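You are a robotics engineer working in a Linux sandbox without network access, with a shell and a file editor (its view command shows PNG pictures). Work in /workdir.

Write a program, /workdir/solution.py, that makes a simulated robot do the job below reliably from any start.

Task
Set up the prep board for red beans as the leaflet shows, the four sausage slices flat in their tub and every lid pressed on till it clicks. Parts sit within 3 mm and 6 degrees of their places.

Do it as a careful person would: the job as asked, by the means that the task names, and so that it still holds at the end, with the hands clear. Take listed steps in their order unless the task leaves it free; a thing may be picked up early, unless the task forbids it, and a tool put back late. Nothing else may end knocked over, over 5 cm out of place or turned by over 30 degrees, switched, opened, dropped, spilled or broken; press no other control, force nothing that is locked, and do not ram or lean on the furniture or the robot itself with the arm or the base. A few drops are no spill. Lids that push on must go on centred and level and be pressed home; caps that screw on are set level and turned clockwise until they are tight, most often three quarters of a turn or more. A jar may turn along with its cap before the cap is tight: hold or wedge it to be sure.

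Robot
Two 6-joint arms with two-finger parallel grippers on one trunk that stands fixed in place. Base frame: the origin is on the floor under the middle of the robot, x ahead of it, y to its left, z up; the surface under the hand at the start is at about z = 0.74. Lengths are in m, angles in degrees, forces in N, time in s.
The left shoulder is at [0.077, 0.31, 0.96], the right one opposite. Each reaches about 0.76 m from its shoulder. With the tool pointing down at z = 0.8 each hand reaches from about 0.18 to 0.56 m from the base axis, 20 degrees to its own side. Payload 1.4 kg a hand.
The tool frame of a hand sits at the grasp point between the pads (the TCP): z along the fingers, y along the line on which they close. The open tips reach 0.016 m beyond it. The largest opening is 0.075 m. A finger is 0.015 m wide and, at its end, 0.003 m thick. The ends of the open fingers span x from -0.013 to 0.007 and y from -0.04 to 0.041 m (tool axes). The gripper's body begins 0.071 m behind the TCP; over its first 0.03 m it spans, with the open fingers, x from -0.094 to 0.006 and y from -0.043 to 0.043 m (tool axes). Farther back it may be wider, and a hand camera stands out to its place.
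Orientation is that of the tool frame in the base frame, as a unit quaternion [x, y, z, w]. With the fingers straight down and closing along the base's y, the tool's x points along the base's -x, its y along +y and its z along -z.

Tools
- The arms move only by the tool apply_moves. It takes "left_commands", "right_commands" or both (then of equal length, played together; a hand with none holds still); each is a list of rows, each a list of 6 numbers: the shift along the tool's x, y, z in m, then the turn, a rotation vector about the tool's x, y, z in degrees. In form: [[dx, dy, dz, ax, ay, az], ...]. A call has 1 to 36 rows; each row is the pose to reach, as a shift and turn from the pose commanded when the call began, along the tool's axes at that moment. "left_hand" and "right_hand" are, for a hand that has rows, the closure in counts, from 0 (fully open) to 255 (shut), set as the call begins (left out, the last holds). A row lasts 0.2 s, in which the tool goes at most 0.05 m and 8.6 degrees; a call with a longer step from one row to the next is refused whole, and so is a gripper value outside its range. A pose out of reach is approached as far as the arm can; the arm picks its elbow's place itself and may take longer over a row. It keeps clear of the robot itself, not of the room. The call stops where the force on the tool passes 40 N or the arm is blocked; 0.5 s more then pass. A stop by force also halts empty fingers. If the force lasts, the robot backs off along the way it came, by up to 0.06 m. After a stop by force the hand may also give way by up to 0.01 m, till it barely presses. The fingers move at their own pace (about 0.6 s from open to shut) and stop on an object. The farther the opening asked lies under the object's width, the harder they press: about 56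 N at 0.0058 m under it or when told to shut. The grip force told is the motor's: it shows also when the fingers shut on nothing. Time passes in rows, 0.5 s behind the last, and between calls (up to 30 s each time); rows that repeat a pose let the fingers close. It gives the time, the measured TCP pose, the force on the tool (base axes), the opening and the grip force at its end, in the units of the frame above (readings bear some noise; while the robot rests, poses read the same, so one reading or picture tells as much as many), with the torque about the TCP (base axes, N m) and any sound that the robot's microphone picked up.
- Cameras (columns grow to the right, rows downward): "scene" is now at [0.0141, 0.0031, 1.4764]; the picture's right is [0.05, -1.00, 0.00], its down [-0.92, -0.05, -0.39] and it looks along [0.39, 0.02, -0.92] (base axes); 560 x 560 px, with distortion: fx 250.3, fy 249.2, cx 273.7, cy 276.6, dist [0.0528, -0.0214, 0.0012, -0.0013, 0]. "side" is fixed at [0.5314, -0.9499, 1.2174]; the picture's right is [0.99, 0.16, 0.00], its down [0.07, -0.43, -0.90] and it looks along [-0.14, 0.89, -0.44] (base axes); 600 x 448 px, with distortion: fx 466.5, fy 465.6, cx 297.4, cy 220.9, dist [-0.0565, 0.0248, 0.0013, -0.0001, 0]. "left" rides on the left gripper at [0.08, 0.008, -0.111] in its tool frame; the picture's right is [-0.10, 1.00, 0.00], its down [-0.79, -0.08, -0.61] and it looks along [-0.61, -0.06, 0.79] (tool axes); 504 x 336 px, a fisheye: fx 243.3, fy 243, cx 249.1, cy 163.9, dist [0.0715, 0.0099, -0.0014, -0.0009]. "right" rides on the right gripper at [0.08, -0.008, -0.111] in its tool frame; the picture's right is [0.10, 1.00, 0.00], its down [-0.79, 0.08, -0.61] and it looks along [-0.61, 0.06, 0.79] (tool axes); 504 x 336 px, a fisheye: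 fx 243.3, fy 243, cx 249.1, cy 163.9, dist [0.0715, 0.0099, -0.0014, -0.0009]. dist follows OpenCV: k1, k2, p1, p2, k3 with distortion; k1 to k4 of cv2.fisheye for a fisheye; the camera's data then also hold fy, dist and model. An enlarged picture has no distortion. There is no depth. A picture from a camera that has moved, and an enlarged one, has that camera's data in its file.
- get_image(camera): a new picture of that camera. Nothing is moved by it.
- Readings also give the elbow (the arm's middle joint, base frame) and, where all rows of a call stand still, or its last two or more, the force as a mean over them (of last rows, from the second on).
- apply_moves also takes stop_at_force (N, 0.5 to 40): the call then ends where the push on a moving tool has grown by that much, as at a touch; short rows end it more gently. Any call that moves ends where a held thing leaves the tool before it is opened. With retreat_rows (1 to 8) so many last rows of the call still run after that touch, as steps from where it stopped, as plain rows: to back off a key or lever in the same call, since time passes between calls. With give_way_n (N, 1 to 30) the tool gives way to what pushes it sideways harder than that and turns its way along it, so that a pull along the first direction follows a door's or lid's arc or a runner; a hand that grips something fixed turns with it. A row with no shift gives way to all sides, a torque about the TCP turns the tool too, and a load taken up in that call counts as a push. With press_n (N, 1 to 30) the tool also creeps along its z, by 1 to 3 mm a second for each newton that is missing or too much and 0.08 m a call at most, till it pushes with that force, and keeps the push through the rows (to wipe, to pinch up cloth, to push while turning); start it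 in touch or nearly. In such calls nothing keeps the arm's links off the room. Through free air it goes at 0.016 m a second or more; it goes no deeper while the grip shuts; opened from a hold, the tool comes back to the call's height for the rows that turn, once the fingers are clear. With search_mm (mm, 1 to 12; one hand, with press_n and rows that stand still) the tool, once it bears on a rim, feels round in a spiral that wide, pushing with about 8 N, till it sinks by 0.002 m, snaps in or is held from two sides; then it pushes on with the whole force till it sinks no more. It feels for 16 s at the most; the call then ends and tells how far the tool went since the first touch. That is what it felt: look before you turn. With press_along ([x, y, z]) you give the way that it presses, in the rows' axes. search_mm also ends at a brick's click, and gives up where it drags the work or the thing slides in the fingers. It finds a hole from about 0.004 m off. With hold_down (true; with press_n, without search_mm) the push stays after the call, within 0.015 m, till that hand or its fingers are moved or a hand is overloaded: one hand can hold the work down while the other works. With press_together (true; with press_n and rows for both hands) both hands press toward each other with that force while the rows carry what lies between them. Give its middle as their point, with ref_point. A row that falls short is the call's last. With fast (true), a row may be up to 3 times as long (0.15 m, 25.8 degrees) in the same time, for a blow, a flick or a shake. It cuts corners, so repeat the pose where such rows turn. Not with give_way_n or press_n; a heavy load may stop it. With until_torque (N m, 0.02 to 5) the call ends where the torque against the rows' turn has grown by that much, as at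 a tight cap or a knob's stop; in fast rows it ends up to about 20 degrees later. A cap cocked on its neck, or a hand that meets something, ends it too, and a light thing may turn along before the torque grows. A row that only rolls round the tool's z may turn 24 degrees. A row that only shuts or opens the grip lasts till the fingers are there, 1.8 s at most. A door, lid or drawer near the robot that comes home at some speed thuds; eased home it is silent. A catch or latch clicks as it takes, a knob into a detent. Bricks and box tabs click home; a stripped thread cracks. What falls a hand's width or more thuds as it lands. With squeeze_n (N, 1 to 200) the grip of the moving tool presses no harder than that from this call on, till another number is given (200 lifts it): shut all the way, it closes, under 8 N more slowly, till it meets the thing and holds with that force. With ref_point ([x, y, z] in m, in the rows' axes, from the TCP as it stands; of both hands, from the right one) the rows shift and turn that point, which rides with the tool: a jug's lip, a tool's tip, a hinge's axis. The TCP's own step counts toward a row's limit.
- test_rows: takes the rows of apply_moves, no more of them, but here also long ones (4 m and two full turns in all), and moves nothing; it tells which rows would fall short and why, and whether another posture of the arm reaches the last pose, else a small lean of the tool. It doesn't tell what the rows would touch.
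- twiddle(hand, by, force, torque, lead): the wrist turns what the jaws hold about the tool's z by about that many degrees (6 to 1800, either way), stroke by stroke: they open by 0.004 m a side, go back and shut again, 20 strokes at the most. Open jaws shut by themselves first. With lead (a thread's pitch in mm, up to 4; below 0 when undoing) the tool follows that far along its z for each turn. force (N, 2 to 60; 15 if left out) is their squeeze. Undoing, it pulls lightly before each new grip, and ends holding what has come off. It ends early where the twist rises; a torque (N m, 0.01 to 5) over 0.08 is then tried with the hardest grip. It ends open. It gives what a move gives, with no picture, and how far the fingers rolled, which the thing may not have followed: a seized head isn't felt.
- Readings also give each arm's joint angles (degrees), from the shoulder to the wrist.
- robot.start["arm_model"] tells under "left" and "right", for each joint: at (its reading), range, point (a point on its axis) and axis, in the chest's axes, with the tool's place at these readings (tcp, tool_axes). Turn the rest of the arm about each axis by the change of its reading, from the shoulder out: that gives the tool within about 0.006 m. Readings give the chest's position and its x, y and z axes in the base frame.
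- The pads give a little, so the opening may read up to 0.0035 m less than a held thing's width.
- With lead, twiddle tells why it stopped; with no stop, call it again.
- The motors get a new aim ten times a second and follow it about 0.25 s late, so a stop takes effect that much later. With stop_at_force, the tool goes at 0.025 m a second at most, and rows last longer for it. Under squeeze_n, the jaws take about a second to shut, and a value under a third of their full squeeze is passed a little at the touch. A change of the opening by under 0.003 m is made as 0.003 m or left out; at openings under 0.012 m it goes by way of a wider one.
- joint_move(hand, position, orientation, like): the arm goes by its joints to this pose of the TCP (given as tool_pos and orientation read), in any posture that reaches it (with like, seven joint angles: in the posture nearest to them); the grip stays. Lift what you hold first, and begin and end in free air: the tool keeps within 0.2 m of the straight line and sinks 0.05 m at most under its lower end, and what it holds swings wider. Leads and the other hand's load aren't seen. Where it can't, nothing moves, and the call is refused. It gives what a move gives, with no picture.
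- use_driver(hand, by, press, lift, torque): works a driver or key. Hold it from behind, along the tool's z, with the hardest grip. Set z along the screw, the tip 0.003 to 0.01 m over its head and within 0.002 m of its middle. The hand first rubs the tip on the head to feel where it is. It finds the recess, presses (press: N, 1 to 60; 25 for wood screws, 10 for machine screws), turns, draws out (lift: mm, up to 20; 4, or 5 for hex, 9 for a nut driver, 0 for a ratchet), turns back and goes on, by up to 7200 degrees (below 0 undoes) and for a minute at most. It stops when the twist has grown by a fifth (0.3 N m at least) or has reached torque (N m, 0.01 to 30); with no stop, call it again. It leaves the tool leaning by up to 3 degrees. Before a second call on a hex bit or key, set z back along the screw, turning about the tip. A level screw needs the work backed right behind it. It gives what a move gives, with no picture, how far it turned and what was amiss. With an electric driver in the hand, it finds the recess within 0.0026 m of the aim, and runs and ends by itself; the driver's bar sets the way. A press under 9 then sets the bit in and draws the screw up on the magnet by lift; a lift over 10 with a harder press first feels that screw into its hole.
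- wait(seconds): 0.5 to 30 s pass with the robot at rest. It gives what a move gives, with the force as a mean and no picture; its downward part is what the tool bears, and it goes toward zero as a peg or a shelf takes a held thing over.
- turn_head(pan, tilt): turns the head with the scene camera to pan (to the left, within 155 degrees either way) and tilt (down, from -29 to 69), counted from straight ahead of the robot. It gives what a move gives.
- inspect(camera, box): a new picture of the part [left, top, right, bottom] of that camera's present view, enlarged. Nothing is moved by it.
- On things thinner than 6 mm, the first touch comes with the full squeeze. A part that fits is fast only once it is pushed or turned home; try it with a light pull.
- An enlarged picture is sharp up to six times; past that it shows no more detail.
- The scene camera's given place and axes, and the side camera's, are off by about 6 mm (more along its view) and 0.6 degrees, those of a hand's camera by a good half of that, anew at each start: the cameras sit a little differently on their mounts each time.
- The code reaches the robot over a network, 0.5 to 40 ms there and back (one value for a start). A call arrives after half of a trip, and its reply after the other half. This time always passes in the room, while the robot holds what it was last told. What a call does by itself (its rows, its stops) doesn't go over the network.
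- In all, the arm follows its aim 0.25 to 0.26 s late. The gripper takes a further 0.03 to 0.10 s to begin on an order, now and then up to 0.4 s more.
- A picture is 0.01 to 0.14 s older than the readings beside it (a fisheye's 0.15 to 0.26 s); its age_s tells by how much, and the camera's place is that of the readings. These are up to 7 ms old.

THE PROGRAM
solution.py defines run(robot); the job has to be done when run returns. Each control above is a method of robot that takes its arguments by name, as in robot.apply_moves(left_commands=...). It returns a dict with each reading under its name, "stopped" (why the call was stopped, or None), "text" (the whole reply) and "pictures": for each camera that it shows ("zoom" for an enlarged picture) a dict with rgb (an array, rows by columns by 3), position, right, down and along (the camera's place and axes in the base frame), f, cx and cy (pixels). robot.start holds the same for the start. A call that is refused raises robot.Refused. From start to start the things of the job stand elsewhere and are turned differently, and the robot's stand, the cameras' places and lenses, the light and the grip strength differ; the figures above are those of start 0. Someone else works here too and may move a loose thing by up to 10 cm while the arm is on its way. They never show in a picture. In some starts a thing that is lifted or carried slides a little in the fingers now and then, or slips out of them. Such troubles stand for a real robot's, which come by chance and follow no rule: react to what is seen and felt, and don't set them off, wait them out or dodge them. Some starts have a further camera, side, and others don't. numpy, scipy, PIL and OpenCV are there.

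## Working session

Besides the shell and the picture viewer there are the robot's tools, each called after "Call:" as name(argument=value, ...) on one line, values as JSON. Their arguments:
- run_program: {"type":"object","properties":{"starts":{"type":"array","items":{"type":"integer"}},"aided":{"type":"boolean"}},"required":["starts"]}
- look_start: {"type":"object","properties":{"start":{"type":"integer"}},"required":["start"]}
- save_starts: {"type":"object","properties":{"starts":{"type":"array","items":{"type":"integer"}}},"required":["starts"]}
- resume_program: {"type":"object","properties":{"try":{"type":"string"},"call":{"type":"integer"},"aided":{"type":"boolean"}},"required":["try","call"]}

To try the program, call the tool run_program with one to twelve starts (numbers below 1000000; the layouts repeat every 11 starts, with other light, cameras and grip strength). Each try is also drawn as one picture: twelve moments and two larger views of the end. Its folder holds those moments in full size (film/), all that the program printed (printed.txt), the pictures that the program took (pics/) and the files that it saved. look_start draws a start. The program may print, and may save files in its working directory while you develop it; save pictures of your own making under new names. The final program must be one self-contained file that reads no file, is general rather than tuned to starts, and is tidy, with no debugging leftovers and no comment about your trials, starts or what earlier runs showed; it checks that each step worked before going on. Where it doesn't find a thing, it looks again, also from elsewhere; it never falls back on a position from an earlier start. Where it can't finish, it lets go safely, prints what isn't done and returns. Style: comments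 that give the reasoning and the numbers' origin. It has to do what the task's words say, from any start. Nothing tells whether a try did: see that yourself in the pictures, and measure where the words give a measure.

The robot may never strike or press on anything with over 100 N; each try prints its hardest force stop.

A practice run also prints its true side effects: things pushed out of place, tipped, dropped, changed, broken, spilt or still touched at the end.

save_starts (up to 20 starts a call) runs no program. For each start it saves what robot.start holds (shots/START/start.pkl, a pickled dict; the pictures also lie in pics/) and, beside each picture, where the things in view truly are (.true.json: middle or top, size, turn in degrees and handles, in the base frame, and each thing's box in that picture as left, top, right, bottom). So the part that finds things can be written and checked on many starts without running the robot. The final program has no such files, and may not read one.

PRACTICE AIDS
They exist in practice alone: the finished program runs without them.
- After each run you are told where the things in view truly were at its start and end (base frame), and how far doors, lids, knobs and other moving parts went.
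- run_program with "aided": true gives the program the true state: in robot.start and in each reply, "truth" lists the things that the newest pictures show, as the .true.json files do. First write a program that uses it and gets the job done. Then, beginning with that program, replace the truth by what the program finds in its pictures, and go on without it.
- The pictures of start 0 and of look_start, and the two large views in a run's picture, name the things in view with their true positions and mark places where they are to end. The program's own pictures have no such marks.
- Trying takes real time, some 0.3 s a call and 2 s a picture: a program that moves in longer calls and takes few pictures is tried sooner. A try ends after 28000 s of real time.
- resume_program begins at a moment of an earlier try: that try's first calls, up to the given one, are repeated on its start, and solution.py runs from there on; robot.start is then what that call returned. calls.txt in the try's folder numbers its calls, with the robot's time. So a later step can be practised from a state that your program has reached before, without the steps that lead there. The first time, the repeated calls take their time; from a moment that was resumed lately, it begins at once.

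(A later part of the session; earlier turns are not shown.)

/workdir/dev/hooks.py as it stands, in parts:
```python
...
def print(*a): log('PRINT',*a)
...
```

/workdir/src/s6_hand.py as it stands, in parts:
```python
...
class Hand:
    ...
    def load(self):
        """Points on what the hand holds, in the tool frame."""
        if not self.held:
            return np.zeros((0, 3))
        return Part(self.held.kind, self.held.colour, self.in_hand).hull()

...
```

Call:
run_program(starts=[79,80,81,82,83,84,85,86,87,88,89], aided=true)

```text
start 79: the program crashed; ended at 296 s after 147 calls; force stops 0; side effects: none; picture: runs/059_start79/film.png
truly, at the start (base frame, m): prep board middle [0.431, -0.012, 0.751], turned -176.0 degrees; celery tub middle [0.343, 0.364, 0.77], turned 56.0 degrees; pepper tub middle [0.366, 0.14, 0.77], turned -16.0 degrees; onion tub middle [0.707, 0.389, 0.77], turned -75.0 degrees; sausage tub middle [0.49, 0.407, 0.77], turned -149.0 degrees; cajun seasoning jar middle [0.476, 0.198, 0.768], turned -157.0 degrees; black pepper jar middle [0.76, 0.238, 0.768], turned -154.0 degrees; bouillon jar middle [0.668, 0.069, 0.768], turned -45.0 degrees; thyme jar middle [0.639, 0.278, 0.768], turned -116.0 degrees; thick sausage slice middle [0.516, -0.517, 0.746], turned 40.0 degrees; thick sausage slice middle [0.664, -0.119, 0.746], turned 72.0 degrees; thick sausage slice middle [0.617, -0.29, 0.746], turned 154.0 degrees; thick sausage slice middle [0.304, -0.309, 0.746], turned 83.0 degrees; tub lid middle [0.563, -0.445, 0.747], turned 89.0 degrees; tub lid middle [0.735, -0.446, 0.747], turned -49.0 degrees; tub lid middle [0.393, -0.471, 0.747], turned 68.0 degrees
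truly, at the end (base frame, m): prep board middle [0.431, -0.012, 0.751], turned -176.0 degrees; celery tub middle [0.343, 0.364, 0.77], turned 56.0 degrees; pepper tub middle [0.366, 0.14, 0.77], turned -16.0 degrees; onion tub middle [0.707, 0.389, 0.77], turned -75.0 degrees; sausage tub middle [0.315, -0.061, 0.778], turned 151.0 degrees; cajun seasoning jar middle [0.476, 0.198, 0.768], turned -157.0 degrees; black pepper jar middle [0.76, 0.238, 0.768], turned -154.0 degrees; bouillon jar middle [0.668, 0.069, 0.768], turned -45.0 degrees; thyme jar middle [0.639, 0.278, 0.768], turned -116.0 degrees; thick sausage slice middle [0.315, -0.062, 0.758], turned 110.0 degrees; thick sausage slice middle [0.312, -0.062, 0.783], turned 111.0 degrees; thick sausage slice middle [0.314, -0.061, 0.796], turned -165.0 degrees; thick sausage slice middle [0.314, -0.062, 0.771], turned 83.0 degrees; tub lid middle [0.563, -0.445, 0.747], turned 89.0 degrees; tub lid middle [0.735, -0.446, 0.747], turned -49.0 degrees; tub lid middle [0.393, -0.471, 0.747], turned 68.0 degrees
slices over

start 80: the program crashed; ended at 366 s after 175 calls; force stops 0; side effects: none; picture: runs/059_start80/film.png
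truly, at the start (base frame, m): prep board middle [0.449, -0.002, 0.751], turned 6.0 degrees; celery tub middle [0.694, 0.234, 0.77], turned 101.0 degrees; pepper tub middle [0.363, 0.323, 0.77], turned 133.0 degrees; onion tub middle [0.664, 0.383, 0.77], turned 155.0 degrees; sausage tub middle [0.462, 0.158, 0.77], turned -29.0 degrees; cajun seasoning jar middle [0.511, 0.308, 0.768], turned 41.0 degrees; black pepper jar middle [0.692, 0.145, 0.768], turned -93.0 degrees; bouillon jar middle [0.459, 0.495, 0.768], turned -171.0 degrees; thyme jar middle [0.364, 0.194, 0.768], turned 41.0 degrees; thick sausage slice middle [0.553, -0.261, 0.75], turned -85.0 degrees; thick sausage slice middle [0.585, -0.352, 0.746], turned -8.0 degrees; thick sausage slice middle [0.39, -0.283, 0.746], turned -80.0 degrees; thick sausage slice middle [0.673, -0.023, 0.746], turned -40.0 degrees; tub lid middle [0.674, -0.238, 0.747], turned 115.0 degrees; tub lid middle [0.751, -0.393, 0.747], turned 78.0 degrees; tub lid middle [0.444, -0.392, 0.747], turned 35.0 degrees
truly, at the end (base frame, m): prep board middle [0.449, -0.002, 0.751], turned 6.0 degrees; celery tub middle [0.694, 0.234, 0.77], turned 101.0 degrees; pepper tub middle [0.363, 0.323, 0.77], turned 133.0 degrees; onion tub middle [0.664, 0.383, 0.77], turned 155.0 degrees; sausage tub middle [0.564, 0.052, 0.778], turned 0.0 degrees; cajun seasoning jar middle [0.511, 0.308, 0.768], turned 41.0 degrees; black pepper jar middle [0.692, 0.145, 0.768], turned -93.0 degrees; bouillon jar middle [0.459, 0.495, 0.768], turned -171.0 degrees; thyme jar middle [0.364, 0.194, 0.768], turned 41.0 degrees; thick sausage slice middle [0.563, 0.053, 0.796], turned -46.0 degrees; thick sausage slice middle [0.569,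 0.05, 0.783], turned 42.0 degrees; thick sausage slice middle [0.565, 0.05, 0.771], turned -79.0 degrees; thick sausage slice middle [0.564, 0.052, 0.758], turned -30.0 degrees; tub lid middle [0.674, -0.238, 0.747], turned 115.0 degrees; tub lid middle [0.751, -0.393, 0.747], turned 78.0 degrees; tub lid middle [0.444, -0.392, 0.747], turned 35.0 degrees
slices over

start 81: the program crashed; ended at 313 s after 159 calls; force stops 0; side effects: none; picture: runs/059_start81/film.png
truly, at the start (base frame, m): prep board middle [0.457, -0.002, 0.751], turned -6.0 degrees; celery tub middle [0.506, 0.371, 0.77], turned -66.0 degrees; pepper tub middle [0.375, 0.213, 0.77], turned 59.0 degrees; onion tub middle [0.615, 0.158, 0.77], turned -8.0 degrees; sausage tub middle [0.724, 0.371, 0.77], turned -94.0 degrees; cajun seasoning jar middle [0.527, 0.173, 0.768], turned -42.0 degrees; black pepper jar middle [0.512, 0.477, 0.768], turned 97.0 degrees; bouillon jar middle [0.292, 0.267, 0.768], turned -121.0 degrees; thyme jar middle [0.642, 0.364, 0.768], turned -57.0 degrees; thick sausage slice middle [0.464, -0.4, 0.746], turned 6.0 degrees; thick sausage slice middle [0.647, -0.153, 0.746], turned -140.0 degrees; thick sausage slice middle [0.384, -0.144, 0.746], turned 126.0 degrees; thick sausage slice middle [0.536, -0.244, 0.75], turned 87.0 degrees; tub lid middle [0.282, -0.265, 0.747], turned -134.0 degrees; tub lid middle [0.676, -0.396, 0.747], turned -102.0 degrees; tub lid middle [0.734, -0.506, 0.747], turned 86.0 degrees
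truly, at the end (base frame, m): prep board middle [0.457, -0.002, 0.751], turned -6.0 degrees; celery tub middle [0.506, 0.371, 0.77], turned -66.0 degrees; pepper tub middle [0.375, 0.213, 0.77], turned 59.0 degrees; onion tub middle [0.615, 0.158, 0.77], turned -8.0 degrees; sausage tub middle [0.581, 0.029, 0.778], turned -104.0 degrees; cajun seasoning jar middle [0.527, 0.173, 0.768], turned -42.0 degrees; black pepper jar middle [0.512, 0.477, 0.768], turned 97.0 degrees; bouillon jar middle [0.292, 0.267, 0.768], turned -121.0 degrees; thyme jar middle [0.642, 0.364, 0.768], turned -57.0 degrees; thick sausage slice middle [0.579, 0.029, 0.758], turned 56.0 degrees; thick sausage slice middle [0.582, 0.029, 0.783], turned -140.0 degrees; thick sausage slice middle [0.582, 0.029, 0.771], turned 176.0 degrees; thick sausage slice middle [0.58, 0.029, 0.796], turned 117.0 degrees; tub lid middle [0.282, -0.265, 0.747], turned -134.0 degrees; tub lid middle [0.676, -0.396, 0.747], turned -102.0 degrees; tub lid middle [0.734, -0.506, 0.747], turned 86.0 degrees
slices over

start 82: the program crashed; ended at 492 s after 223 calls; force stops 0; side effects: none; picture: runs/059_start82/film.png
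truly, at the start (base frame, m): prep board middle [0.453, 0.022, 0.751], turned 37.0 degrees; celery tub middle [0.663, 0.318, 0.77], turned 38.0 degrees; pepper tub middle [0.561, 0.249, 0.77], turned -141.0 degrees; onion tub middle [0.538, 0.357, 0.77], turned -160.0 degrees; sausage tub middle [0.472, 0.272, 0.77], turned -167.0 degrees; cajun seasoning jar middle [0.398, 0.339, 0.768], turned 22.0 degrees; black pepper jar middle [0.446, 0.475, 0.768], turned 69.0 degrees; bouillon jar middle [0.742, 0.253, 0.768], turned 134.0 degrees; thyme jar middle [0.368, 0.256, 0.768], turned -134.0 degrees; thick sausage slice middle [0.612, -0.199, 0.746], turned 172.0 degrees; thick sausage slice middle [0.518, -0.42, 0.746], turned -110.0 degrees; thick sausage slice middle [0.51, -0.263, 0.751], turned 134.0 degrees; thick sausage slice middle [0.298, -0.292, 0.746], turned 102.0 degrees; tub lid middle [0.692, -0.366, 0.747], turned -21.0 degrees; tub lid middle [0.527, -0.546, 0.747], turned 9.0 degrees; tub lid middle [0.419, -0.481, 0.747], turned 50.0 degrees
truly, at the end (base frame, m): prep board middle [0.453, 0.022, 0.751], turned 37.0 degrees; celery tub middle [0.663, 0.318, 0.77], turned 38.0 degrees; pepper tub middle [0.561, 0.249, 0.77], turned -141.0 degrees; onion tub middle [0.538, 0.357, 0.77], turned -160.0 degrees; sausage tub middle [0.523, 0.128, 0.778], turned -167.0 degrees; cajun seasoning jar middle [0.398, 0.339, 0.768], turned 22.0 degrees; black pepper jar middle [0.446, 0.475, 0.768], turned 69.0 degrees; bouillon jar middle [0.742, 0.253, 0.768], turned 134.0 degrees; thyme jar middle [0.368, 0.256, 0.768], turned -134.0 degrees; thick sausage slice middle [0.521, 0.128, 0.783], turned -109.0 degrees; thick sausage slice middle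 [0.522, 0.128, 0.758], turned 21.0 degrees; thick sausage slice middle [0.522, 0.129, 0.796], turned -127.0 degrees; thick sausage slice middle [0.522, 0.128, 0.771], turned 134.0 degrees; tub lid middle [0.692, -0.366, 0.747], turned -21.0 degrees; tub lid middle [0.527, -0.546, 0.747], turned 9.0 degrees; tub lid middle [0.419, -0.481, 0.747], turned 50.0 degrees
slices over

start 83: the program crashed; ended at 350 s after 170 calls; force stops 0; side effects: none; picture: runs/059_start83/film.png
truly, at the start (base frame, m): prep board middle [0.516, -0.118, 0.751], turned -89.0 degrees; celery tub middle [0.595, 0.295, 0.77], turned -165.0 degrees; pepper tub middle [0.412, 0.343, 0.77], turned -20.0 degrees; onion tub middle [0.505, 0.123, 0.77], turned -128.0 degrees; sausage tub middle [0.367, 0.144, 0.77], turned 83.0 degrees; cajun seasoning jar middle [0.682, 0.12, 0.768], turned 19.0 degrees; black pepper jar middle [0.727, 0.255, 0.768], turned 12.0 degrees; bouillon jar middle [0.64, -0.052, 0.768], turned 109.0 degrees; thyme jar middle [0.356, 0.034, 0.768], turned -19.0 degrees; thick sausage slice middle [0.364, -0.515, 0.746], turned 147.0 degrees; thick sausage slice middle [0.314, -0.176, 0.746], turned -150.0 degrees; thick sausage slice middle [0.601, -0.327, 0.746], turned -169.0 degrees; thick sausage slice middle [0.255, -0.303, 0.746], turned -113.0 degrees; tub lid middle [0.332, -0.254, 0.747], turned 10.0 degrees; tub lid middle [0.613, -0.468, 0.747], turned 44.0 degrees; tub lid middle [0.482, -0.523, 0.747], turned 89.0 degrees
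truly, at the end (base frame, m): prep board middle [0.516, -0.118, 0.751], turned -89.0 degrees; celery tub middle [0.595, 0.295, 0.77], turned -165.0 degrees; pepper tub middle [0.412, 0.343, 0.77], turned -20.0 degrees; onion tub middle [0.505, 0.123, 0.77], turned -128.0 degrees; sausage tub middle [0.559, -0.237, 0.778], turned 43.0 degrees; cajun seasoning jar middle [0.682, 0.12, 0.768], turned 19.0 degrees; black pepper jar middle [0.727, 0.255, 0.768], turned 12.0 degrees; bouillon jar middle [0.64, -0.052, 0.768], turned 109.0 degrees; thyme jar middle [0.356, 0.034, 0.768], turned -19.0 degrees; thick sausage slice middle [0.558, -0.236, 0.758], turned -172.0 degrees; thick sausage slice middle [0.559, -0.237, 0.796], turned 151.0 degrees; thick sausage slice middle [0.559, -0.237, 0.771], turned -159.0 degrees; thick sausage slice middle [0.557, -0.238, 0.783], turned -62.0 degrees; tub lid middle [0.332, -0.254, 0.747], turned 10.0 degrees; tub lid middle [0.613, -0.468, 0.747], turned 44.0 degrees; tub lid middle [0.482, -0.523, 0.747], turned 89.0 degrees
slices over

start 84: the program crashed; ended at 285 s after 144 calls; force stops 0; side effects: none; picture: runs/059_start84/film.png
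truly, at the start (base frame, m): prep board middle [0.438, 0.044, 0.751], turned -172.0 degrees; celery tub middle [0.696, 0.233, 0.77], turned -139.0 degrees; pepper tub middle [0.4, 0.33, 0.77], turned 59.0 degrees; onion tub middle [0.563, -0.146, 0.77], turned 4.0 degrees; sausage tub middle [0.634, 0.423, 0.77], turned -8.0 degrees; cajun seasoning jar middle [0.382, 0.194, 0.768], turned 164.0 degrees; black pepper jar middle [0.615, 0.208, 0.768], turned 22.0 degrees; bouillon jar middle [0.565, 0.351, 0.768], turned 18.0 degrees; thyme jar middle [0.531, 0.21, 0.768], turned -24.0 degrees; thick sausage slice middle [0.523, -0.488, 0.746], turned 78.0 degrees; thick sausage slice middle [0.29, -0.276, 0.746], turned -121.0 degrees; thick sausage slice middle [0.442, -0.305, 0.75], turned -135.0 degrees; thick sausage slice middle [0.431, -0.125, 0.746], turned 170.0 degrees; tub lid middle [0.644, -0.267, 0.747], turned -14.0 degrees; tub lid middle [0.751, -0.373, 0.747], turned -35.0 degrees; tub lid middle [0.387, -0.481, 0.747], turned 43.0 degrees
truly, at the end (base frame, m): prep board middle [0.438, 0.044, 0.751], turned -172.0 degrees; celery tub middle [0.696, 0.233, 0.77], turned -139.0 degrees; pepper tub middle [0.4, 0.33, 0.77], turned 59.0 degrees; onion tub middle [0.563, -0.146, 0.77], turned 4.0 degrees; sausage tub middle [0.324, -0.013, 0.778], turned -67.0 degrees; cajun seasoning jar middle [0.382, 0.194, 0.768], turned 164.0 degrees; black pepper jar middle [0.615, 0.208, 0.768], turned 22.0 degrees; bouillon jar middle [0.565, 0.351, 0.768], turned 18.0 degrees; thyme jar middle [0.531, 0.21, 0.768], turned -24.0 degrees; thick sausage slice middle [0.323, -0.014, 0.758], turned 158.0 degrees; thick sausage slice middle [0.322, -0.015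, 0.771], turned -131.0 degrees; thick sausage slice middle [0.324, -0.013, 0.796], turned -85.0 degrees; thick sausage slice middle [0.324, -0.013, 0.783], turned 171.0 degrees; tub lid middle [0.644, -0.267, 0.747], turned -14.0 degrees; tub lid middle [0.751, -0.373, 0.747], turned -35.0 degrees; tub lid middle [0.387, -0.481, 0.747], turned 43.0 degrees
slices over

start 85: the program crashed; ended at 307 s after 159 calls; force stops 0; side effects: none; picture: runs/059_start85/film.png
truly, at the start (base frame, m): prep board middle [0.448, 0.091, 0.751], turned 175.0 degrees; celery tub middle [0.784, 0.445, 0.77], turned -166.0 degrees; pepper tub middle [0.677, 0.241, 0.77], turned 61.0 degrees; onion tub middle [0.392, 0.373, 0.77], turned 46.0 degrees; sausage tub middle [0.458, 0.511, 0.77], turned -140.0 degrees; cajun seasoning jar middle [0.642, 0.602, 0.768], turned 180.0 degrees; black pepper jar middle [0.468, 0.242, 0.768], turned 80.0 degrees; bouillon jar middle [0.396, 0.593, 0.768], turned -67.0 degrees; thyme jar middle [0.667, 0.096, 0.768], turned -63.0 degrees; thick sausage slice middle [0.562, -0.411, 0.746], turned 173.0 degrees; thick sausage slice middle [0.536, -0.166, 0.75], turned 131.0 degrees; thick sausage slice middle [0.667, 0.026, 0.746], turned 44.0 degrees; thick sausage slice middle [0.417, -0.253, 0.746], turned 114.0 degrees; tub lid middle [0.707, -0.073, 0.747], turned 36.0 degrees; tub lid middle [0.687, -0.379, 0.747], turned -133.0 degrees; tub lid middle [0.531, -0.307, 0.747], turned 60.0 degrees
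truly, at the end (base frame, m): prep board middle [0.448, 0.091, 0.751], turned 175.0 degrees; celery tub middle [0.784, 0.445, 0.77], turned -166.0 degrees; pepper tub middle [0.677, 0.241, 0.77], turned 61.0 degrees; onion tub middle [0.392, 0.373, 0.77], turned 46.0 degrees; sausage tub middle [0.326, 0.061, 0.778], turned -140.0 degrees; cajun seasoning jar middle [0.642, 0.602, 0.768], turned 180.0 degrees; black pepper jar middle [0.468, 0.242, 0.768], turned 80.0 degrees; bouillon jar middle [0.396, 0.593, 0.768], turned -67.0 degrees; thyme jar middle [0.667, 0.096, 0.768], turned -63.0 degrees; thick sausage slice middle [0.325, 0.061, 0.758], turned -118.0 degrees; thick sausage slice middle [0.326, 0.062, 0.796], turned 162.0 degrees; thick sausage slice middle [0.326, 0.058, 0.771], turned -5.0 degrees; thick sausage slice middle [0.325, 0.06, 0.783], turned 154.0 degrees; tub lid middle [0.707, -0.073, 0.747], turned 36.0 degrees; tub lid middle [0.687, -0.379, 0.747], turned -133.0 degrees; tub lid middle [0.531, -0.307, 0.747], turned 60.0 degrees
slices over

start 86: the program crashed; ended at 322 s after 155 calls; force stops 0; side effects: none; picture: runs/059_start86/film.png
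truly, at the start (base frame, m): prep board middle [0.514, -0.135, 0.751], turned -94.0 degrees; celery tub middle [0.582, 0.08, 0.77], turned 179.0 degrees; pepper tub middle [0.521, 0.341, 0.77], turned -35.0 degrees; onion tub middle [0.353, 0.129, 0.77], turned -142.0 degrees; sausage tub middle [0.469, 0.117, 0.77], turned 102.0 degrees; cajun seasoning jar middle [0.32, 0.236, 0.768], turned 97.0 degrees; black pepper jar middle [0.558, 0.16, 0.768], turned -146.0 degrees; bouillon jar middle [0.667, 0.222, 0.768], turned -5.0 degrees; thyme jar middle [0.508, 0.254, 0.768], turned -37.0 degrees; thick sausage slice middle [0.747, -0.425, 0.746], turned -60.0 degrees; thick sausage slice middle [0.332, -0.344, 0.746], turned 25.0 degrees; thick sausage slice middle [0.435, -0.531, 0.746], turned 90.0 degrees; thick sausage slice middle [0.358, -0.003, 0.746], turned -89.0 degrees; tub lid middle [0.611, -0.369, 0.747], turned -88.0 degrees; tub lid middle [0.497, -0.652, 0.747], turned 45.0 degrees; tub lid middle [0.608, -0.65, 0.747], turned 83.0 degrees
truly, at the end (base frame, m): prep board middle [0.514, -0.135, 0.751], turned -94.0 degrees; celery tub middle [0.582, 0.08, 0.77], turned 179.0 degrees; pepper tub middle [0.521, 0.341, 0.77], turned -35.0 degrees; onion tub middle [0.353, 0.129, 0.77], turned -142.0 degrees; sausage tub middle [0.547, -0.258, 0.778], turned 71.0 degrees; cajun seasoning jar middle [0.32, 0.236, 0.768], turned 97.0 degrees; black pepper jar middle [0.558, 0.16, 0.768], turned -146.0 degrees; bouillon jar middle [0.667, 0.222, 0.768], turned -5.0 degrees; thyme jar middle [0.508, 0.254, 0.768], turned -37.0 degrees; thick sausage slice middle [0.547, -0.257, 0.783], turned -40.0 degrees; thick sausage slice middle [0.548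, -0.257, 0.796], turned 5.0 degrees; thick sausage slice middle [0.548, -0.257, 0.758], turned 130.0 degrees; thick sausage slice middle [0.547, -0.256, 0.771], turned -119.0 degrees; tub lid middle [0.611, -0.369, 0.747], turned -88.0 degrees; tub lid middle [0.497, -0.652, 0.747], turned 45.0 degrees; tub lid middle [0.608, -0.65, 0.747], turned 83.0 degrees
slices over

start 87: the program crashed; ended at 293 s after 151 calls; force stops 0; side effects: none; picture: runs/059_start87/film.png
truly, at the start (base frame, m): prep board middle [0.509, 0.085, 0.751], turned -88.0 degrees; celery tub middle [0.7, 0.425, 0.77], turned 104.0 degrees; pepper tub middle [0.361, 0.31, 0.77], turned -113.0 degrees; onion tub middle [0.65, 0.196, 0.77], turned -100.0 degrees; sausage tub middle [0.593, 0.528, 0.77], turned -93.0 degrees; cajun seasoning jar middle [0.726, 0.52, 0.768], turned -44.0 degrees; black pepper jar middle [0.499, 0.332, 0.768], turned 87.0 degrees; bouillon jar middle [0.606, 0.375, 0.768], turned -6.0 degrees; thyme jar middle [0.494, 0.497, 0.768], turned 91.0 degrees; thick sausage slice middle [0.496, -0.301, 0.746], turned 7.0 degrees; thick sausage slice middle [0.366, 0.076, 0.746], turned -150.0 degrees; thick sausage slice middle [0.419, -0.144, 0.746], turned -47.0 degrees; thick sausage slice middle [0.294, 0.109, 0.746], turned -83.0 degrees; tub lid middle [0.657, -0.123, 0.747], turned 29.0 degrees; tub lid middle [0.641, -0.389, 0.747], turned -145.0 degrees; tub lid middle [0.38, -0.379, 0.747], turned -17.0 degrees
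truly, at the end (base frame, m): prep board middle [0.509, 0.085, 0.751], turned -88.0 degrees; celery tub middle [0.7, 0.425, 0.77], turned 104.0 degrees; pepper tub middle [0.361, 0.31, 0.77], turned -113.0 degrees; onion tub middle [0.65, 0.196, 0.77], turned -100.0 degrees; sausage tub middle [0.555, -0.033, 0.778], turned -173.0 degrees; cajun seasoning jar middle [0.726, 0.52, 0.768], turned -44.0 degrees; black pepper jar middle [0.499, 0.332, 0.768], turned 87.0 degrees; bouillon jar middle [0.606, 0.375, 0.768], turned -6.0 degrees; thyme jar middle [0.494, 0.497, 0.768], turned 91.0 degrees; thick sausage slice middle [0.556, -0.032, 0.783], turned 106.0 degrees; thick sausage slice middle [0.555, -0.034, 0.771], turned -151.0 degrees; thick sausage slice middle [0.555, -0.034, 0.796], turned -7.0 degrees; thick sausage slice middle [0.555, -0.033, 0.758], turned -113.0 degrees; tub lid middle [0.657, -0.123, 0.747], turned 29.0 degrees; tub lid middle [0.641, -0.389, 0.747], turned -145.0 degrees; tub lid middle [0.38, -0.379, 0.747], turned -17.0 degrees
slices over

start 88: the program crashed; ended at 342 s after 166 calls; force stops 0; side effects: none; picture: runs/059_start88/film.png
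truly, at the start (base frame, m): prep board middle [0.515, 0.129, 0.751], turned -91.0 degrees; celery tub middle [0.547, 0.467, 0.77], turned -88.0 degrees; pepper tub middle [0.704, 0.358, 0.77], turned -99.0 degrees; onion tub middle [0.661, 0.087, 0.77], turned 171.0 degrees; sausage tub middle [0.665, 0.484, 0.77], turned 124.0 degrees; cajun seasoning jar middle [0.539, 0.341, 0.768], turned 148.0 degrees; black pepper jar middle [0.362, 0.289, 0.768], turned -154.0 degrees; bouillon jar middle [0.407, 0.439, 0.768], turned 152.0 degrees; thyme jar middle [0.666, 0.206, 0.768], turned 4.0 degrees; thick sausage slice middle [0.356, -0.288, 0.746], turned 159.0 degrees; thick sausage slice middle [0.357, 0.043, 0.746], turned 145.0 degrees; thick sausage slice middle [0.657, -0.032, 0.746], turned -80.0 degrees; thick sausage slice middle [0.357, -0.212, 0.746], turned -132.0 degrees; tub lid middle [0.604, -0.127, 0.747], turned -92.0 degrees; tub lid middle [0.632, -0.434, 0.747], turned 105.0 degrees; tub lid middle [0.452, -0.359, 0.747], turned -108.0 degrees
truly, at the end (base frame, m): prep board middle [0.515, 0.129, 0.751], turned -91.0 degrees; celery tub middle [0.547, 0.467, 0.77], turned -88.0 degrees; pepper tub middle [0.704, 0.358, 0.77], turned -99.0 degrees; onion tub middle [0.661, 0.087, 0.77], turned 171.0 degrees; sausage tub middle [0.553, 0.008, 0.778], turned 65.0 degrees; cajun seasoning jar middle [0.539, 0.341, 0.768], turned 148.0 degrees; black pepper jar middle [0.362, 0.289, 0.768], turned -154.0 degrees; bouillon jar middle [0.407, 0.439, 0.768], turned 152.0 degrees; thyme jar middle [0.666, 0.206, 0.768], turned 4.0 degrees; thick sausage slice middle [0.552, 0.009, 0.771], turned -122.0 degrees; thick sausage slice middle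 [0.552, 0.008, 0.783], turned 145.0 degrees; thick sausage slice middle [0.553, 0.009, 0.796], turned -80.0 degrees; thick sausage slice middle [0.553, 0.007, 0.758], turned -102.0 degrees; tub lid middle [0.604, -0.127, 0.747], turned -92.0 degrees; tub lid middle [0.632, -0.434, 0.747], turned 105.0 degrees; tub lid middle [0.452, -0.359, 0.747], turned -108.0 degrees
slices over

start 89: the program crashed; ended at 314 s after 152 calls; force stops 0; side effects: none; picture: runs/059_start89/film.png
truly, at the start (base frame, m): prep board middle [0.567, 0.129, 0.751], turned -90.0 degrees; celery tub middle [0.424, 0.383, 0.77], turned 139.0 degrees; pepper tub middle [0.387, 0.503, 0.77], turned 14.0 degrees; onion tub middle [0.686, 0.367, 0.77], turned -16.0 degrees; sausage tub middle [0.373, 0.243, 0.77], turned 48.0 degrees; cajun seasoning jar middle [0.47, 0.537, 0.768], turned 66.0 degrees; black pepper jar middle [0.503, 0.392, 0.768], turned 152.0 degrees; bouillon jar middle [0.5, 0.46, 0.768], turned -15.0 degrees; thyme jar middle [0.688, 0.041, 0.768], turned -123.0 degrees; thick sausage slice middle [0.337, 0.139, 0.746], turned 9.0 degrees; thick sausage slice middle [0.694, 0.161, 0.746], turned 26.0 degrees; thick sausage slice middle [0.356, -0.111, 0.746], turned 59.0 degrees; thick sausage slice middle [0.429, -0.405, 0.746], turned 142.0 degrees; tub lid middle [0.675, -0.1, 0.747], turned 106.0 degrees; tub lid middle [0.684, -0.248, 0.747], turned -145.0 degrees; tub lid middle [0.791, -0.363, 0.747], turned 68.0 degrees
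truly, at the end (base frame, m): prep board middle [0.567, 0.129, 0.751], turned -90.0 degrees; celery tub middle [0.424, 0.383, 0.77], turned 139.0 degrees; pepper tub middle [0.387, 0.503, 0.77], turned 14.0 degrees; onion tub middle [0.686, 0.367, 0.77], turned -16.0 degrees; sausage tub middle [0.609, 0.009, 0.778], turned 58.0 degrees; cajun seasoning jar middle [0.47, 0.537, 0.768], turned 66.0 degrees; black pepper jar middle [0.503, 0.392, 0.768], turned 152.0 degrees; bouillon jar middle [0.5, 0.46, 0.768], turned -15.0 degrees; thyme jar middle [0.688, 0.041, 0.768], turned -123.0 degrees; thick sausage slice middle [0.609, 0.009, 0.758], turned 48.0 degrees; thick sausage slice middle [0.607, 0.011, 0.783], turned 5.0 degrees; thick sausage slice middle [0.609, 0.01, 0.796], turned 76.0 degrees; thick sausage slice middle [0.607, 0.01, 0.771], turned -178.0 degrees; tub lid middle [0.675, -0.1, 0.747], turned 106.0 degrees; tub lid middle [0.684, -0.248, 0.747], turned -145.0 degrees; tub lid middle [0.791, -0.363, 0.747], turned 68.0 degrees
slices over
```

```bash
cd /workdir/dev; cat > h13.py <<'EOF'
import pickle,glob,sys,numpy as np,math
np.set_printoptions(precision=1,suppress=True,linewidth=200,floatmode='fixed')
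rows=[]
for d in sorted(sum((glob.glob(f'/workdir/runs/{a}*') for a in sys.argv[1:] if a!='-q'),[])):
    for r in pickle.load(open(d+'/drops.pkl','rb')):
        c,s=math.cos(r['heading']),math.sin(r['heading']); M=np.array([[c,s,0],[-s,c,0],[0,0,1]])*1e3
        if r['true'] is None: continue
        est,tr=M@r['est'],M@(r['true'][0]-[0,0,.03])
        if 'seen' not in r: print('no peek',d[-8:],r['level'],est,tr); continue
        seen=M@r['seen']; land=M@r['landed'][-1][0]
        rows.append(np.r_[est[:2],(tr-est)[:2],(seen-est)[:2],(seen-tr)[:2],seen[:2],land[:2],r['tilt']*57.3,r['level'],r['true'][1] or 0])
        if '-q' not in sys.argv: print(d[-11:],r['level'],r['side'][0],'tilt',round(r['tilt']*57.3),'bite',round(r['bite']*1e3),'w',r['w'],'est',est,'true',tr,'lean',r['true'][1],'seen',seen[:2],'|%.1f|'%np.hypot(*seen[:2]),'land',land[:2],'hand',(M@r['after'])[:2],r.get('note',''))
R=np.array(rows)
np.set_printoptions(precision=2)
for i,n in enumerate(('est','true-est','seen-est','seen-true','seen','land')): print(n,'mean',R[:,2*i:2*i+2].mean(0),'std',R[:,2*i:2*i+2].std(0))
print('n',len(R),'rms',np.sqrt((R[:,8:10]**2).sum(1).mean()),'sorted',np.sort(np.hypot(R[:,8],R[:,9]))[::-1][:10])
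EOF
python h13.py 059
```

```text
059_start79 1 r tilt 10 bite 1 w 0.0372 est [ 0.1 -0.5 10.2] true [-0.6 -0.8 11.0] lean 0 seen [-0.6 -0.3] |0.6| land [-0.6 -0.8] hand [-1.3  0.3] 
059_start79 2 r tilt 0 bite 0 w 0.0358 est [-0.1 -0.3  4.5] true [-1.4 -0.1  6.0] lean 0 seen [-1.0  0.5] |1.2| land [-1.4 -0.1] hand [-1.0  0.6] 
059_start79 3 r tilt 38 bite 2 w 0.0355 est [-0.3 -0.2  5.3] true [-0.5  0.9  5.0] lean 0 seen [-1.5  2.3] |2.7| land [-2.4  2.1] hand [0.2 0.5] 
059_start79 4 r tilt 24 bite 1 w 0.0358 est [ 0.1 -0.7  6.3] true [-0.6  0.8  7.0] lean 0 seen [0.2 1.2] |1.2| land [-0.6  0.8] hand [0.6 0.3] 
059_start80 1 r tilt 49 bite 2 w 0.0334 est [1.0 0.0 4.7] true [0.0 0.0 4.0] lean 0 seen [0.4 0.5] |0.7| land [0.0 0.0] hand [ 0.4 -0.2] 
059_start80 2 r tilt 38 bite 2 w 0.0366 est [-0.3 -0.5  4.4] true [0.0 0.0 4.0] lean 1 seen [-1.0  0.3] |1.1| land [-1.4 -0.1] hand [1.3 0.1] 
059_start80 3 r tilt 38 bite 2 w 0.0355 est [-0.7  0.5  6.7] true [ 0.8 -0.6  6.0] lean 0 seen [ 2.8 -4.3] |5.1| land [ 2.5 -4.7] hand [ 2.0 -0.2] 
059_start80 4 r tilt 38 bite 2 w 0.0368 est [-0.3  0.2  4.7] true [-0.8  0.6  4.0] lean 1 seen [0.3 0.8] |0.8| land [-0.1  1.4] hand [ 0.4 -0.0] 
059_start81 1 r tilt 38 bite 2 w 0.0359 est [-0.7  0.5  7.0] true [-1.7  1.0  7.0] lean 1 seen [-1.6  0.4] |1.6| land [-1.7  1.0] hand [ 0.5 -0.3] 
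059_start81 2 l tilt 34 bite 2 w 0.0344 est [-0.2  0.0  6.1] true [0.0 0.0 6.0] lean 0 seen [1.5 0.5] |1.5| land [0.9 0.3] hand [0.7 0.8] 
059_start81 3 r tilt 38 bite 2 w 0.0355 est [ 1.2 -0.4  6.1] true [ 0.9 -0.5  6.0] lean 0 seen [ 1.1 -1.0] |1.5| land [ 0.9 -0.5] hand [ 0.1 -0.8] 
059_start81 4 r tilt 38 bite 2 w 0.037 est [0.1 0.2 4.6] true [-0.9  0.5  5.0] lean 0 seen [-0.8  0.2] |0.8| land [-0.9  0.5] hand [0.4 0.2] 
059_start82 1 l tilt 10 bite 1 w 0.0356 est [0.5 0.0 5.0] true [0.0 0.0 6.0] lean 0 seen [-0.5  0.5] |0.7| land [0.0 0.0] hand [-1.2  0.2] 
059_start82 2 l tilt 18 bite 1 w 0.0359 est [0.5 0.4 4.4] true [ 0.5 -0.9  5.0] lean 1 seen [-1.1 -0.5] |1.2| land [-0.9 -0.5] hand [ 0.1 -0.8] 
059_start82 3 l tilt 10 bite 1 w 0.0356 est [-0.1 -0.2  3.6] true [0.0 0.0 4.0] lean 0 seen [-1.5 -0.3] |1.6| land [-1.7 -1.0] hand [1.3 0.4] 
059_start82 4 l tilt 10 bite 1 w 0.0356 est [ 0.0 -0.1  6.3] true [0.0 0.0 7.0] lean 0 seen [-1.2  0.7] |1.4| land [-1.4  0.4] hand [-1.0  0.3] 
059_start83 1 r tilt 18 bite 1 w 0.036 est [-0.3  0.4  6.3] true [0.2 1.0 7.0] lean 0 seen [-0.9  0.9] |1.3| land [-0.8  1.2] hand [ 0.9 -0.1] 
059_start83 2 r tilt 18 bite 1 w 0.0362 est [0.2 0.3 7.9] true [0.2 1.0 8.0] lean 0 seen [0.4 0.4] |0.5| land [1.2 0.8] hand [-0.0 -0.2] 
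059_start83 3 r tilt 0 bite 0 w 0.0365 est [0.2 0.5 6.7] true [0.3 0.9 6.0] lean 1 seen [-0.6  2.3] |2.4| land [-0.3  2.2] hand [-0.3  0.1] 
059_start83 4 r tilt 18 bite 1 w 0.0362 est [-0.2  0.3  7.3] true [0.0 0.0 8.0] lean 0 seen [-0.4 -0.5] |0.7| land [0.0 0.0] hand [ 0.9 -0.2] 
059_start84 1 r tilt 18 bite 1 w 0.0348 est [-0.5  0.1  6.3] true [-1.4  0.1  6.0] lean 0 seen [-1.1 -0.3] |1.2| land [-1.4  0.1] hand [ 0.2 -0.2] 
059_start84 2 r tilt 0 bite 0 w 0.0371 est [-0.3 -0.2  6.3] true [0.0 0.0 8.0] lean 0 seen [-3.1  0.2] |3.1| land [-2.8  0.2] hand [-0.5 -0.0] 
059_start84 3 r tilt 0 bite 0 w 0.0357 est [-0.3 -0.3  7.9] true [0.0 0.0 9.0] lean 0 seen [-0.4 -0.0] |0.5| land [0.0 0.0] hand [-0.1  0.0] 
059_start84 4 r tilt 0 bite 0 w 0.0365 est [-0.2  0.5  3.8] true [0.0 0.0 5.0] lean 0 seen [-0.2 -0.2] |0.3| land [0.0 0.0] hand [-0.1 -0.7] 
059_start85 1 r tilt 18 bite 1 w 0.0352 est [0.4 0.5 5.7] true [0.0 0.0 6.0] lean 0 seen [-0.5  0.3] |0.6| land [-0.6  0.8] hand [-0.5 -1.2] 
059_start85 2 l tilt 46 bite 2 w 0.0355 est [ 0.5  0.4 10.0] true [ 2.8 -1.0  9.0] lean 0 seen [ 2.6 -0.2] |2.6| land [ 2.8 -1.0] hand [ 0.7 -0.3] 
059_start85 3 r tilt 0 bite 0 w 0.0365 est [-0.8 -0.2  9.1] true [-0.9 -0.3  9.0] lean 0 seen [-1.2 -0.7] |1.3| land [-0.9 -0.3] hand [-0.7  0.3] 
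059_start85 4 r tilt 10 bite 1 w 0.0358 est [0.7 0.2 8.7] true [0.8 0.6 9.0] lean 1 seen [1.1 0.8] |1.3| land [0.8 0.6] hand [-0.1 -0.2] 
059_start86 1 r tilt 10 bite 1 w 0.0354 est [ 0.5 -0.0  7.8] true [1.2 0.8 8.0] lean 0 seen [0.1 0.1] |0.1| land [1.2 0.8] hand [0.5 0.2] 
059_start86 2 r tilt 10 bite 1 w 0.036 est [0.6 0.5 7.1] true [1.3 1.8 7.0] lean 0 seen [-0.4  1.8] |1.9| land [0.3 2.0] hand [-0.4  0.4] 
059_start86 3 r tilt 42 bite 2 w 0.036 est [-0.1  0.2  7.6] true [0.2 1.0 8.0] lean 0 seen [-0.8  0.8] |1.1| land [0.2 1.0] hand [0.4 0.7] 
059_start86 4 r tilt 10 bite 1 w 0.0371 est [0.3 0.0 8.6] true [2.1 0.6 9.0] lean 0 seen [0.9 0.2] |0.9| land [1.2 0.8] hand [ 0.6 -0.0] 
059_start87 1 r tilt 29 bite 1 w 0.0337 est [-0.4 -0.1  6.5] true [0.0 0.0 7.0] lean 0 seen [-0.4 -0.0] |0.5| land [0.0 0.0] hand [0.7 0.3] 
059_start87 2 r tilt 29 bite 1 w 0.0356 est [-0.3 -0.2  6.3] true [-0.5 -0.9  7.0] lean 0 seen [-0.3 -1.0] |1.1| land [-0.5 -0.9] hand [ 0.5 -0.2] 
059_start87 3 r tilt 29 bite 1 w 0.0337 est [ 0.3 -0.3  3.4] true [-1.4 -0.4  4.0] lean 1 seen [1.2 0.6] |1.4| land [1.4 0.4] hand [-0.2  0.3] 
059_start87 4 r tilt 29 bite 1 w 0.0356 est [-0.4  0.3  6.7] true [-0.5 -0.9  6.0] lean 0 seen [-0.6 -0.7] |0.9| land [-0.5 -0.9] hand [0.1 0.2] 
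059_start88 1 l tilt 29 bite 1 w 0.0351 est [-0.4 -0.5  4.8] true [-0.4 -1.4  5.0] lean 1 seen [-0.1 -0.5] |0.5| land [-0.4 -1.4] hand [2.9 0.3] 
059_start88 2 r tilt 29 bite 1 w 0.0346 est [0.1 0.3 3.1] true [0.5 0.9 3.0] lean 1 seen [-0.3  1.4] |1.5| land [-0.4  1.4] hand [0.7 0.6] 
059_start88 3 l tilt 29 bite 1 w 0.0365 est [-0.2 -0.6  5.3] true [-0.9 -0.5  4.0] lean 1 seen [-1.5 -0.4] |1.5| land [-0.9 -0.5] hand [0.3 0.4] 
059_start88 4 r tilt 42 bite 2 w 0.0356 est [-0.3  0.3 10.4] true [ 0.5  0.9 10.0] lean 0 seen [0.3 1.0] |1.1| land [0.5 0.9] hand [ 0.3 -0.4] 
059_start89 1 l tilt 38 bite 2 w 0.0352 est [-0.1  0.3  6.5] true [0.0 0.0 7.0] lean 0 seen [-0.2  0.0] |0.2| land [0.0 0.0] hand [0.8 0.5] 
059_start89 2 r tilt 38 bite 2 w 0.0357 est [-0.8  0.2  6.7] true [-0.9  0.5  6.0] lean 0 seen [-0.8  0.8] |1.1| land [-0.4  1.4] hand [ 0.4 -0.3] 
059_start89 3 l tilt 46 bite 2 w 0.0365 est [ 0.2 -0.5  8.7] true [-0.5  0.9  8.0] lean 0 seen [-2.7  1.5] |3.1| land [-2.7  0.7] hand [0.7 0.3] 
059_start89 4 l tilt 38 bite 2 w 0.0357 est [-0.4  0.1  6.8] true [-0.5  0.9  7.0] lean 0 seen [-0.6  1.1] |1.3| land [-0.5  0.9] hand [1.2 0.3] 
est mean [-0.02  0.04] std [0.44 0.34]
true-est mean [-0.03  0.13] std [0.75 0.67]
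seen-est mean [-0.33  0.21] std [1.08 1.10]
seen-true mean [-0.30  0.09] std [1.02 0.76]
seen mean [-0.35  0.25] std [1.13 1.04]
land mean [-0.28  0.22] std [1.17 1.13]
n 44 rms 1.5937862701814984 sorted [5.10 3.10 3.10 2.73 2.59 2.43 1.86 1.61 1.58 1.55]
```

```bash
cd /workdir/dev; python - <<'EOF'
import pickle,cv2,numpy as np
ims=[]
for s,l in ((80,3),(84,2),(89,3),(79,3),(83,3),(80,4),(84,3),(89,2)):
    r=[r for r in pickle.load(open(f'../runs/059_start{s}/drops.pkl','rb')) if r['level']==l][-1]
    im=cv2.resize(r['rgb'][...,::-1].copy(),(400,400)); cv2.putText(im,f'{s} L{l} n{r["n"]}',(5,20),0,.6,(0,0,255),2); ims.append(im)
    print(s,l,r['n'],np.round(r['in_hand'][0]*1e3,1))
cv2.imwrite('../pics/dr.png',np.vstack([np.hstack(ims[:4]),np.hstack(ims[4:])]))
EOF
grep -n "FILL_IN" ../runs/059_start80/log.txt; awk '/FILL_IN/{c++} c==3' ../runs/059_start80/log.txt | head -32 | cut -c1-210
```

```text
80 3 145 [11. -0. 18.]
84 2 93 [ 1.4 -0.  20.5]
89 3 122 [11.3  0.  15.7]
79 3 118 [12.  -0.  17.6]
83 3 142 [ 2.1 -0.  19.4]
80 4 169 [11.6 -0.  18.4]
84 3 117 [ 1.1  0.  20. ]
89 2 98 [ 9.8  0.1 18.5]
106:[76] FILL_IN sausage slice Hold right tilt 49 bite 2 rel 5 at [0.5634 0.0574 0.808 ] r=0.617 cost 2.5
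153:[108] FILL_IN sausage slice Hold right tilt 38 bite 2 rel 5 at [0.5637 0.0575 0.808 ] r=0.618 cost 1.6
194:[135] FILL_IN sausage slice Hold right tilt 38 bite 2 rel 5 at [0.5639 0.0577 0.808 ] r=0.618 cost 1.6
235:[161] FILL_IN sausage slice Hold right tilt 38 bite 2 rel 5 at [0.5642 0.0579 0.808 ] r=0.618 cost 1.8
[135] FILL_IN sausage slice Hold right tilt 38 bite 2 rel 5 at [0.5639 0.0577 0.808 ] r=0.618 cost 1.6
[135]   route 14 [[-5.0, 35.0, 93.0, 10.0, 3.0, 5.0], [17.0, 45.0, 76.0, 18.0, -0.0, 1.0], [35.0, 57.0, 54.0, 27.0, -3.0, -2.0]]
[136]    TRUE new place thick sausage slice [0.585, -0.353, 0.835] tilt 0 nearest old [0.585, -0.352, 0.746]
[136]   r send n=5 t=277.9 {'pace': 0.035, 'lag': 0.022, 'rest': 0} op=None z=0.8517 err=[-0.5, 1.0, -3.0, -0.1, 0.2, -0.0] F=[-0.1, -0.8, -1.0] w=0.0355 g=5.1 
[137]    TRUE new place thick sausage slice [0.566, 0.052, 0.839] tilt 1 nearest old [0.56, 0.048, 0.83]
[137]   r send n=13 t=283.8 {'pace': 0.035, 'lag': 0.022, 'rest': 5} op=None z=0.8547 err=[1.1, -1.6, 0.2, 0.2, -0.4, -0.3] F=[-2.5, -1.8, -0.3] w=0.0355 g=5.1 
[138]   view (0.8, 369) corr [-1.0, -0.2, 1.2, -0.1, 0.1, -0.1] {}
[138]   held sausage slice 0.83  change [-1.4, -0.0, -1.0, -0.0, 0.1, 0.0] lean 0.2 foot [0.5644 0.0561 0.8345] | est-true [-1.6, -1.4, 1.5] tilt 1
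[139]   r send n=1 t=285.6 {'pace': 0.01, 'lag': 0.022, 'rest': 3} op=None z=0.8407 err=[0.8, -1.1, 0.7, -0.2, 0.2, -0.4] F=[-0.9, -1.0, 0.4] w=0.0355 g=4.8 
[140]   view (0.85, 272) corr [0.9, 0.4, -1.2, -0.0, -0.0, 0.1] {}
[140]   held sausage slice 0.81  change [-0.3, -0.0, 0.0, 0.0, -0.2, -0.0] lean 0.2 foot [0.5653 0.0569 0.8186] | est-true [-0.7, -0.5, 0.6] tilt 0
[141]   r send n=1 t=287.1 {'pace': 0.003, 'lag': 0.022} op=None z=0.8330 err=[0.1, -2.1, -1.0, -0.4, 0.3, -0.3] F=[1.1, 0.8, 0.2] w=0.0355 g=4.3 
[142]   r send n=1 t=288.2 {'pace': 0.003, 'lag': 0.022} op=None z=0.8344 err=[1.2, 0.1, 0.6, -0.2, 0.0, -0.3] F=[-2.6, -1.7, -0.0] w=0.0355 g=4.7 
[143]   r send n=1 t=289.4 {'pace': 0.003, 'lag': 0.022} op=None z=0.8331 err=[0.1, 0.0, -0.8, -0.2, 0.1, -0.2] F=[0.8, 0.8, 0.3] w=0.0355 g=4.5 
[144]   r send n=1 t=290.7 {'pace': 0.003, 'lag': 0.022} op=None z=0.8297 err=[-0.7, 0.2, 0.3, -0.2, 0.1, -0.2] F=[-0.7, -0.9, 0.0] w=0.0355 g=4.2 
[146]   r send n=0 t=292.2 {'rest': 4} op=0.0466 z=0.8315 err=[0.9, 1.3, 2.2, -0.1, -0.1, -0.1] F=[-2.3, -1.7, 0.0] w=0.0466 g=0.0 
[146] DROPPED at [0.8, 1.2, 2.6]
[146]   route 20 [[35.0, 57.0, 55.0, 26.0, -3.0, -2.0], [16.0, 2.0, 95.0, 18.0, -2.0, 0.0], [-0.0, -17.0, 74.0, 39.0, -0.0, 1.0]]
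[147]    TRUE new place thick sausage slice [0.569, 0.05, 0.783] tilt 0 nearest old [0.563, 0.051, 0.771]
[147]   r send n=5 t=293.9 {'pace': 0.035, 'lag': 0.022, 'rest': 0} op=None z=0.8453 err=[-0.0, -0.0, -3.6, -0.2, 0.3, -0.0] F=[0.0, 0.1, -1.2] w=0.0466 g=0.1 
[148]   r send n=19 t=301.2 {'pace': 0.035, 'lag': 0.022, 'rest': 5} op=None z=1.3128 err=[0.1, 5.1, 2.9, -0.3, -0.3, 0.4] F=[-0.1, 0.2, -1.2] w=0.0466 g=0.1 
[148]   route 23 [[-1.0, -13.0, 73.0, 40.0, 1.0, 2.0], [-15.0, 21.0, 61.0, 55.0, 15.0, 40.0], [-38.0, 56.0, 51.0, 42.0, -6.0, 81.0]]
[149]   l send n=22 t=307.8 {'pace': 0.035, 'lag': 0.022, 'rest': 5} op=0.075 z=0.8828 err=[-0.5, -0.5, 1.4, -0.2, 0.1, 0.3] F=[-2.1, 1.9, -0.0] w=0.075 g=0.0 
[150]   view (0.89, 516) corr [-0.1, -0.1, 0.1, -0.1, 0.0, 0.0] {'sausage slice': 0.53}
[151]   view (0.58, 108) corr [0.3, 0.4, 0.1, 0.0, 0.0, 0.0] {'sausage slice': 0.43}
[151] PEEK 3 [0.43, 0.45, 1.0, 0.61] {1: np.float64(0.7), 2: np.float64(1.1), 3: np.float64(5.1)} true [[0, 0], [1, -2], [5, -2]] tub-seat [-0.4, -0.3] eye [-1.0, 18.0, 170.0]
[151] TAKE sausage slice Hold right tilt 38 bite 2 rel -5 at [ 0.5558 -0.2579  0.744 ] r=0.498 cost 0.8
[151]   route 23 [[-38.0, 56.0, 51.0, 43.0, -6.0, 81.0], [-14.0, 21.0, 61.0, 55.0, 15.0, 39.0], [-0.0, -14.0, 73.0, 40.0, 1.0, 1.0]]
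[152]   l send n=22 t=317.2 {'pace': 0.035, 'lag': 0.022, 'rest': 5} op=None z=1.3129 err=[1.1, -0.5, 3.0, 0.2, 0.2, -0.3] F=[-0.6, -0.0, -1.2] w=0.075 g=0.2 
[152]   route 15 [[1.0, -16.0, 73.0, 39.0, 1.0, 1.0], [4.0, -9.0, 108.0, 18.0, 3.0, 3.0], [5.0, 29.0, 104.0, 5.0, 3.0, 6.0]]
[153]   r send n=14 t=324.7 {'pace': 0.035, 'lag': 0.022, 'rest': 5} op=0.0556 z=0.8500 err=[0.0, 0.6, 1.2, -0.2, -0.1, -0.1] F=[-1.8, -0.4, -0.0] w=0.0554 g=0.0 
[154]   view (0.95, 382) corr [-0.2, 0.8, 0.7, 0.1, -0.1, -0.1] {'white plate': 1.0, 'sausage slice': 0.9}
```

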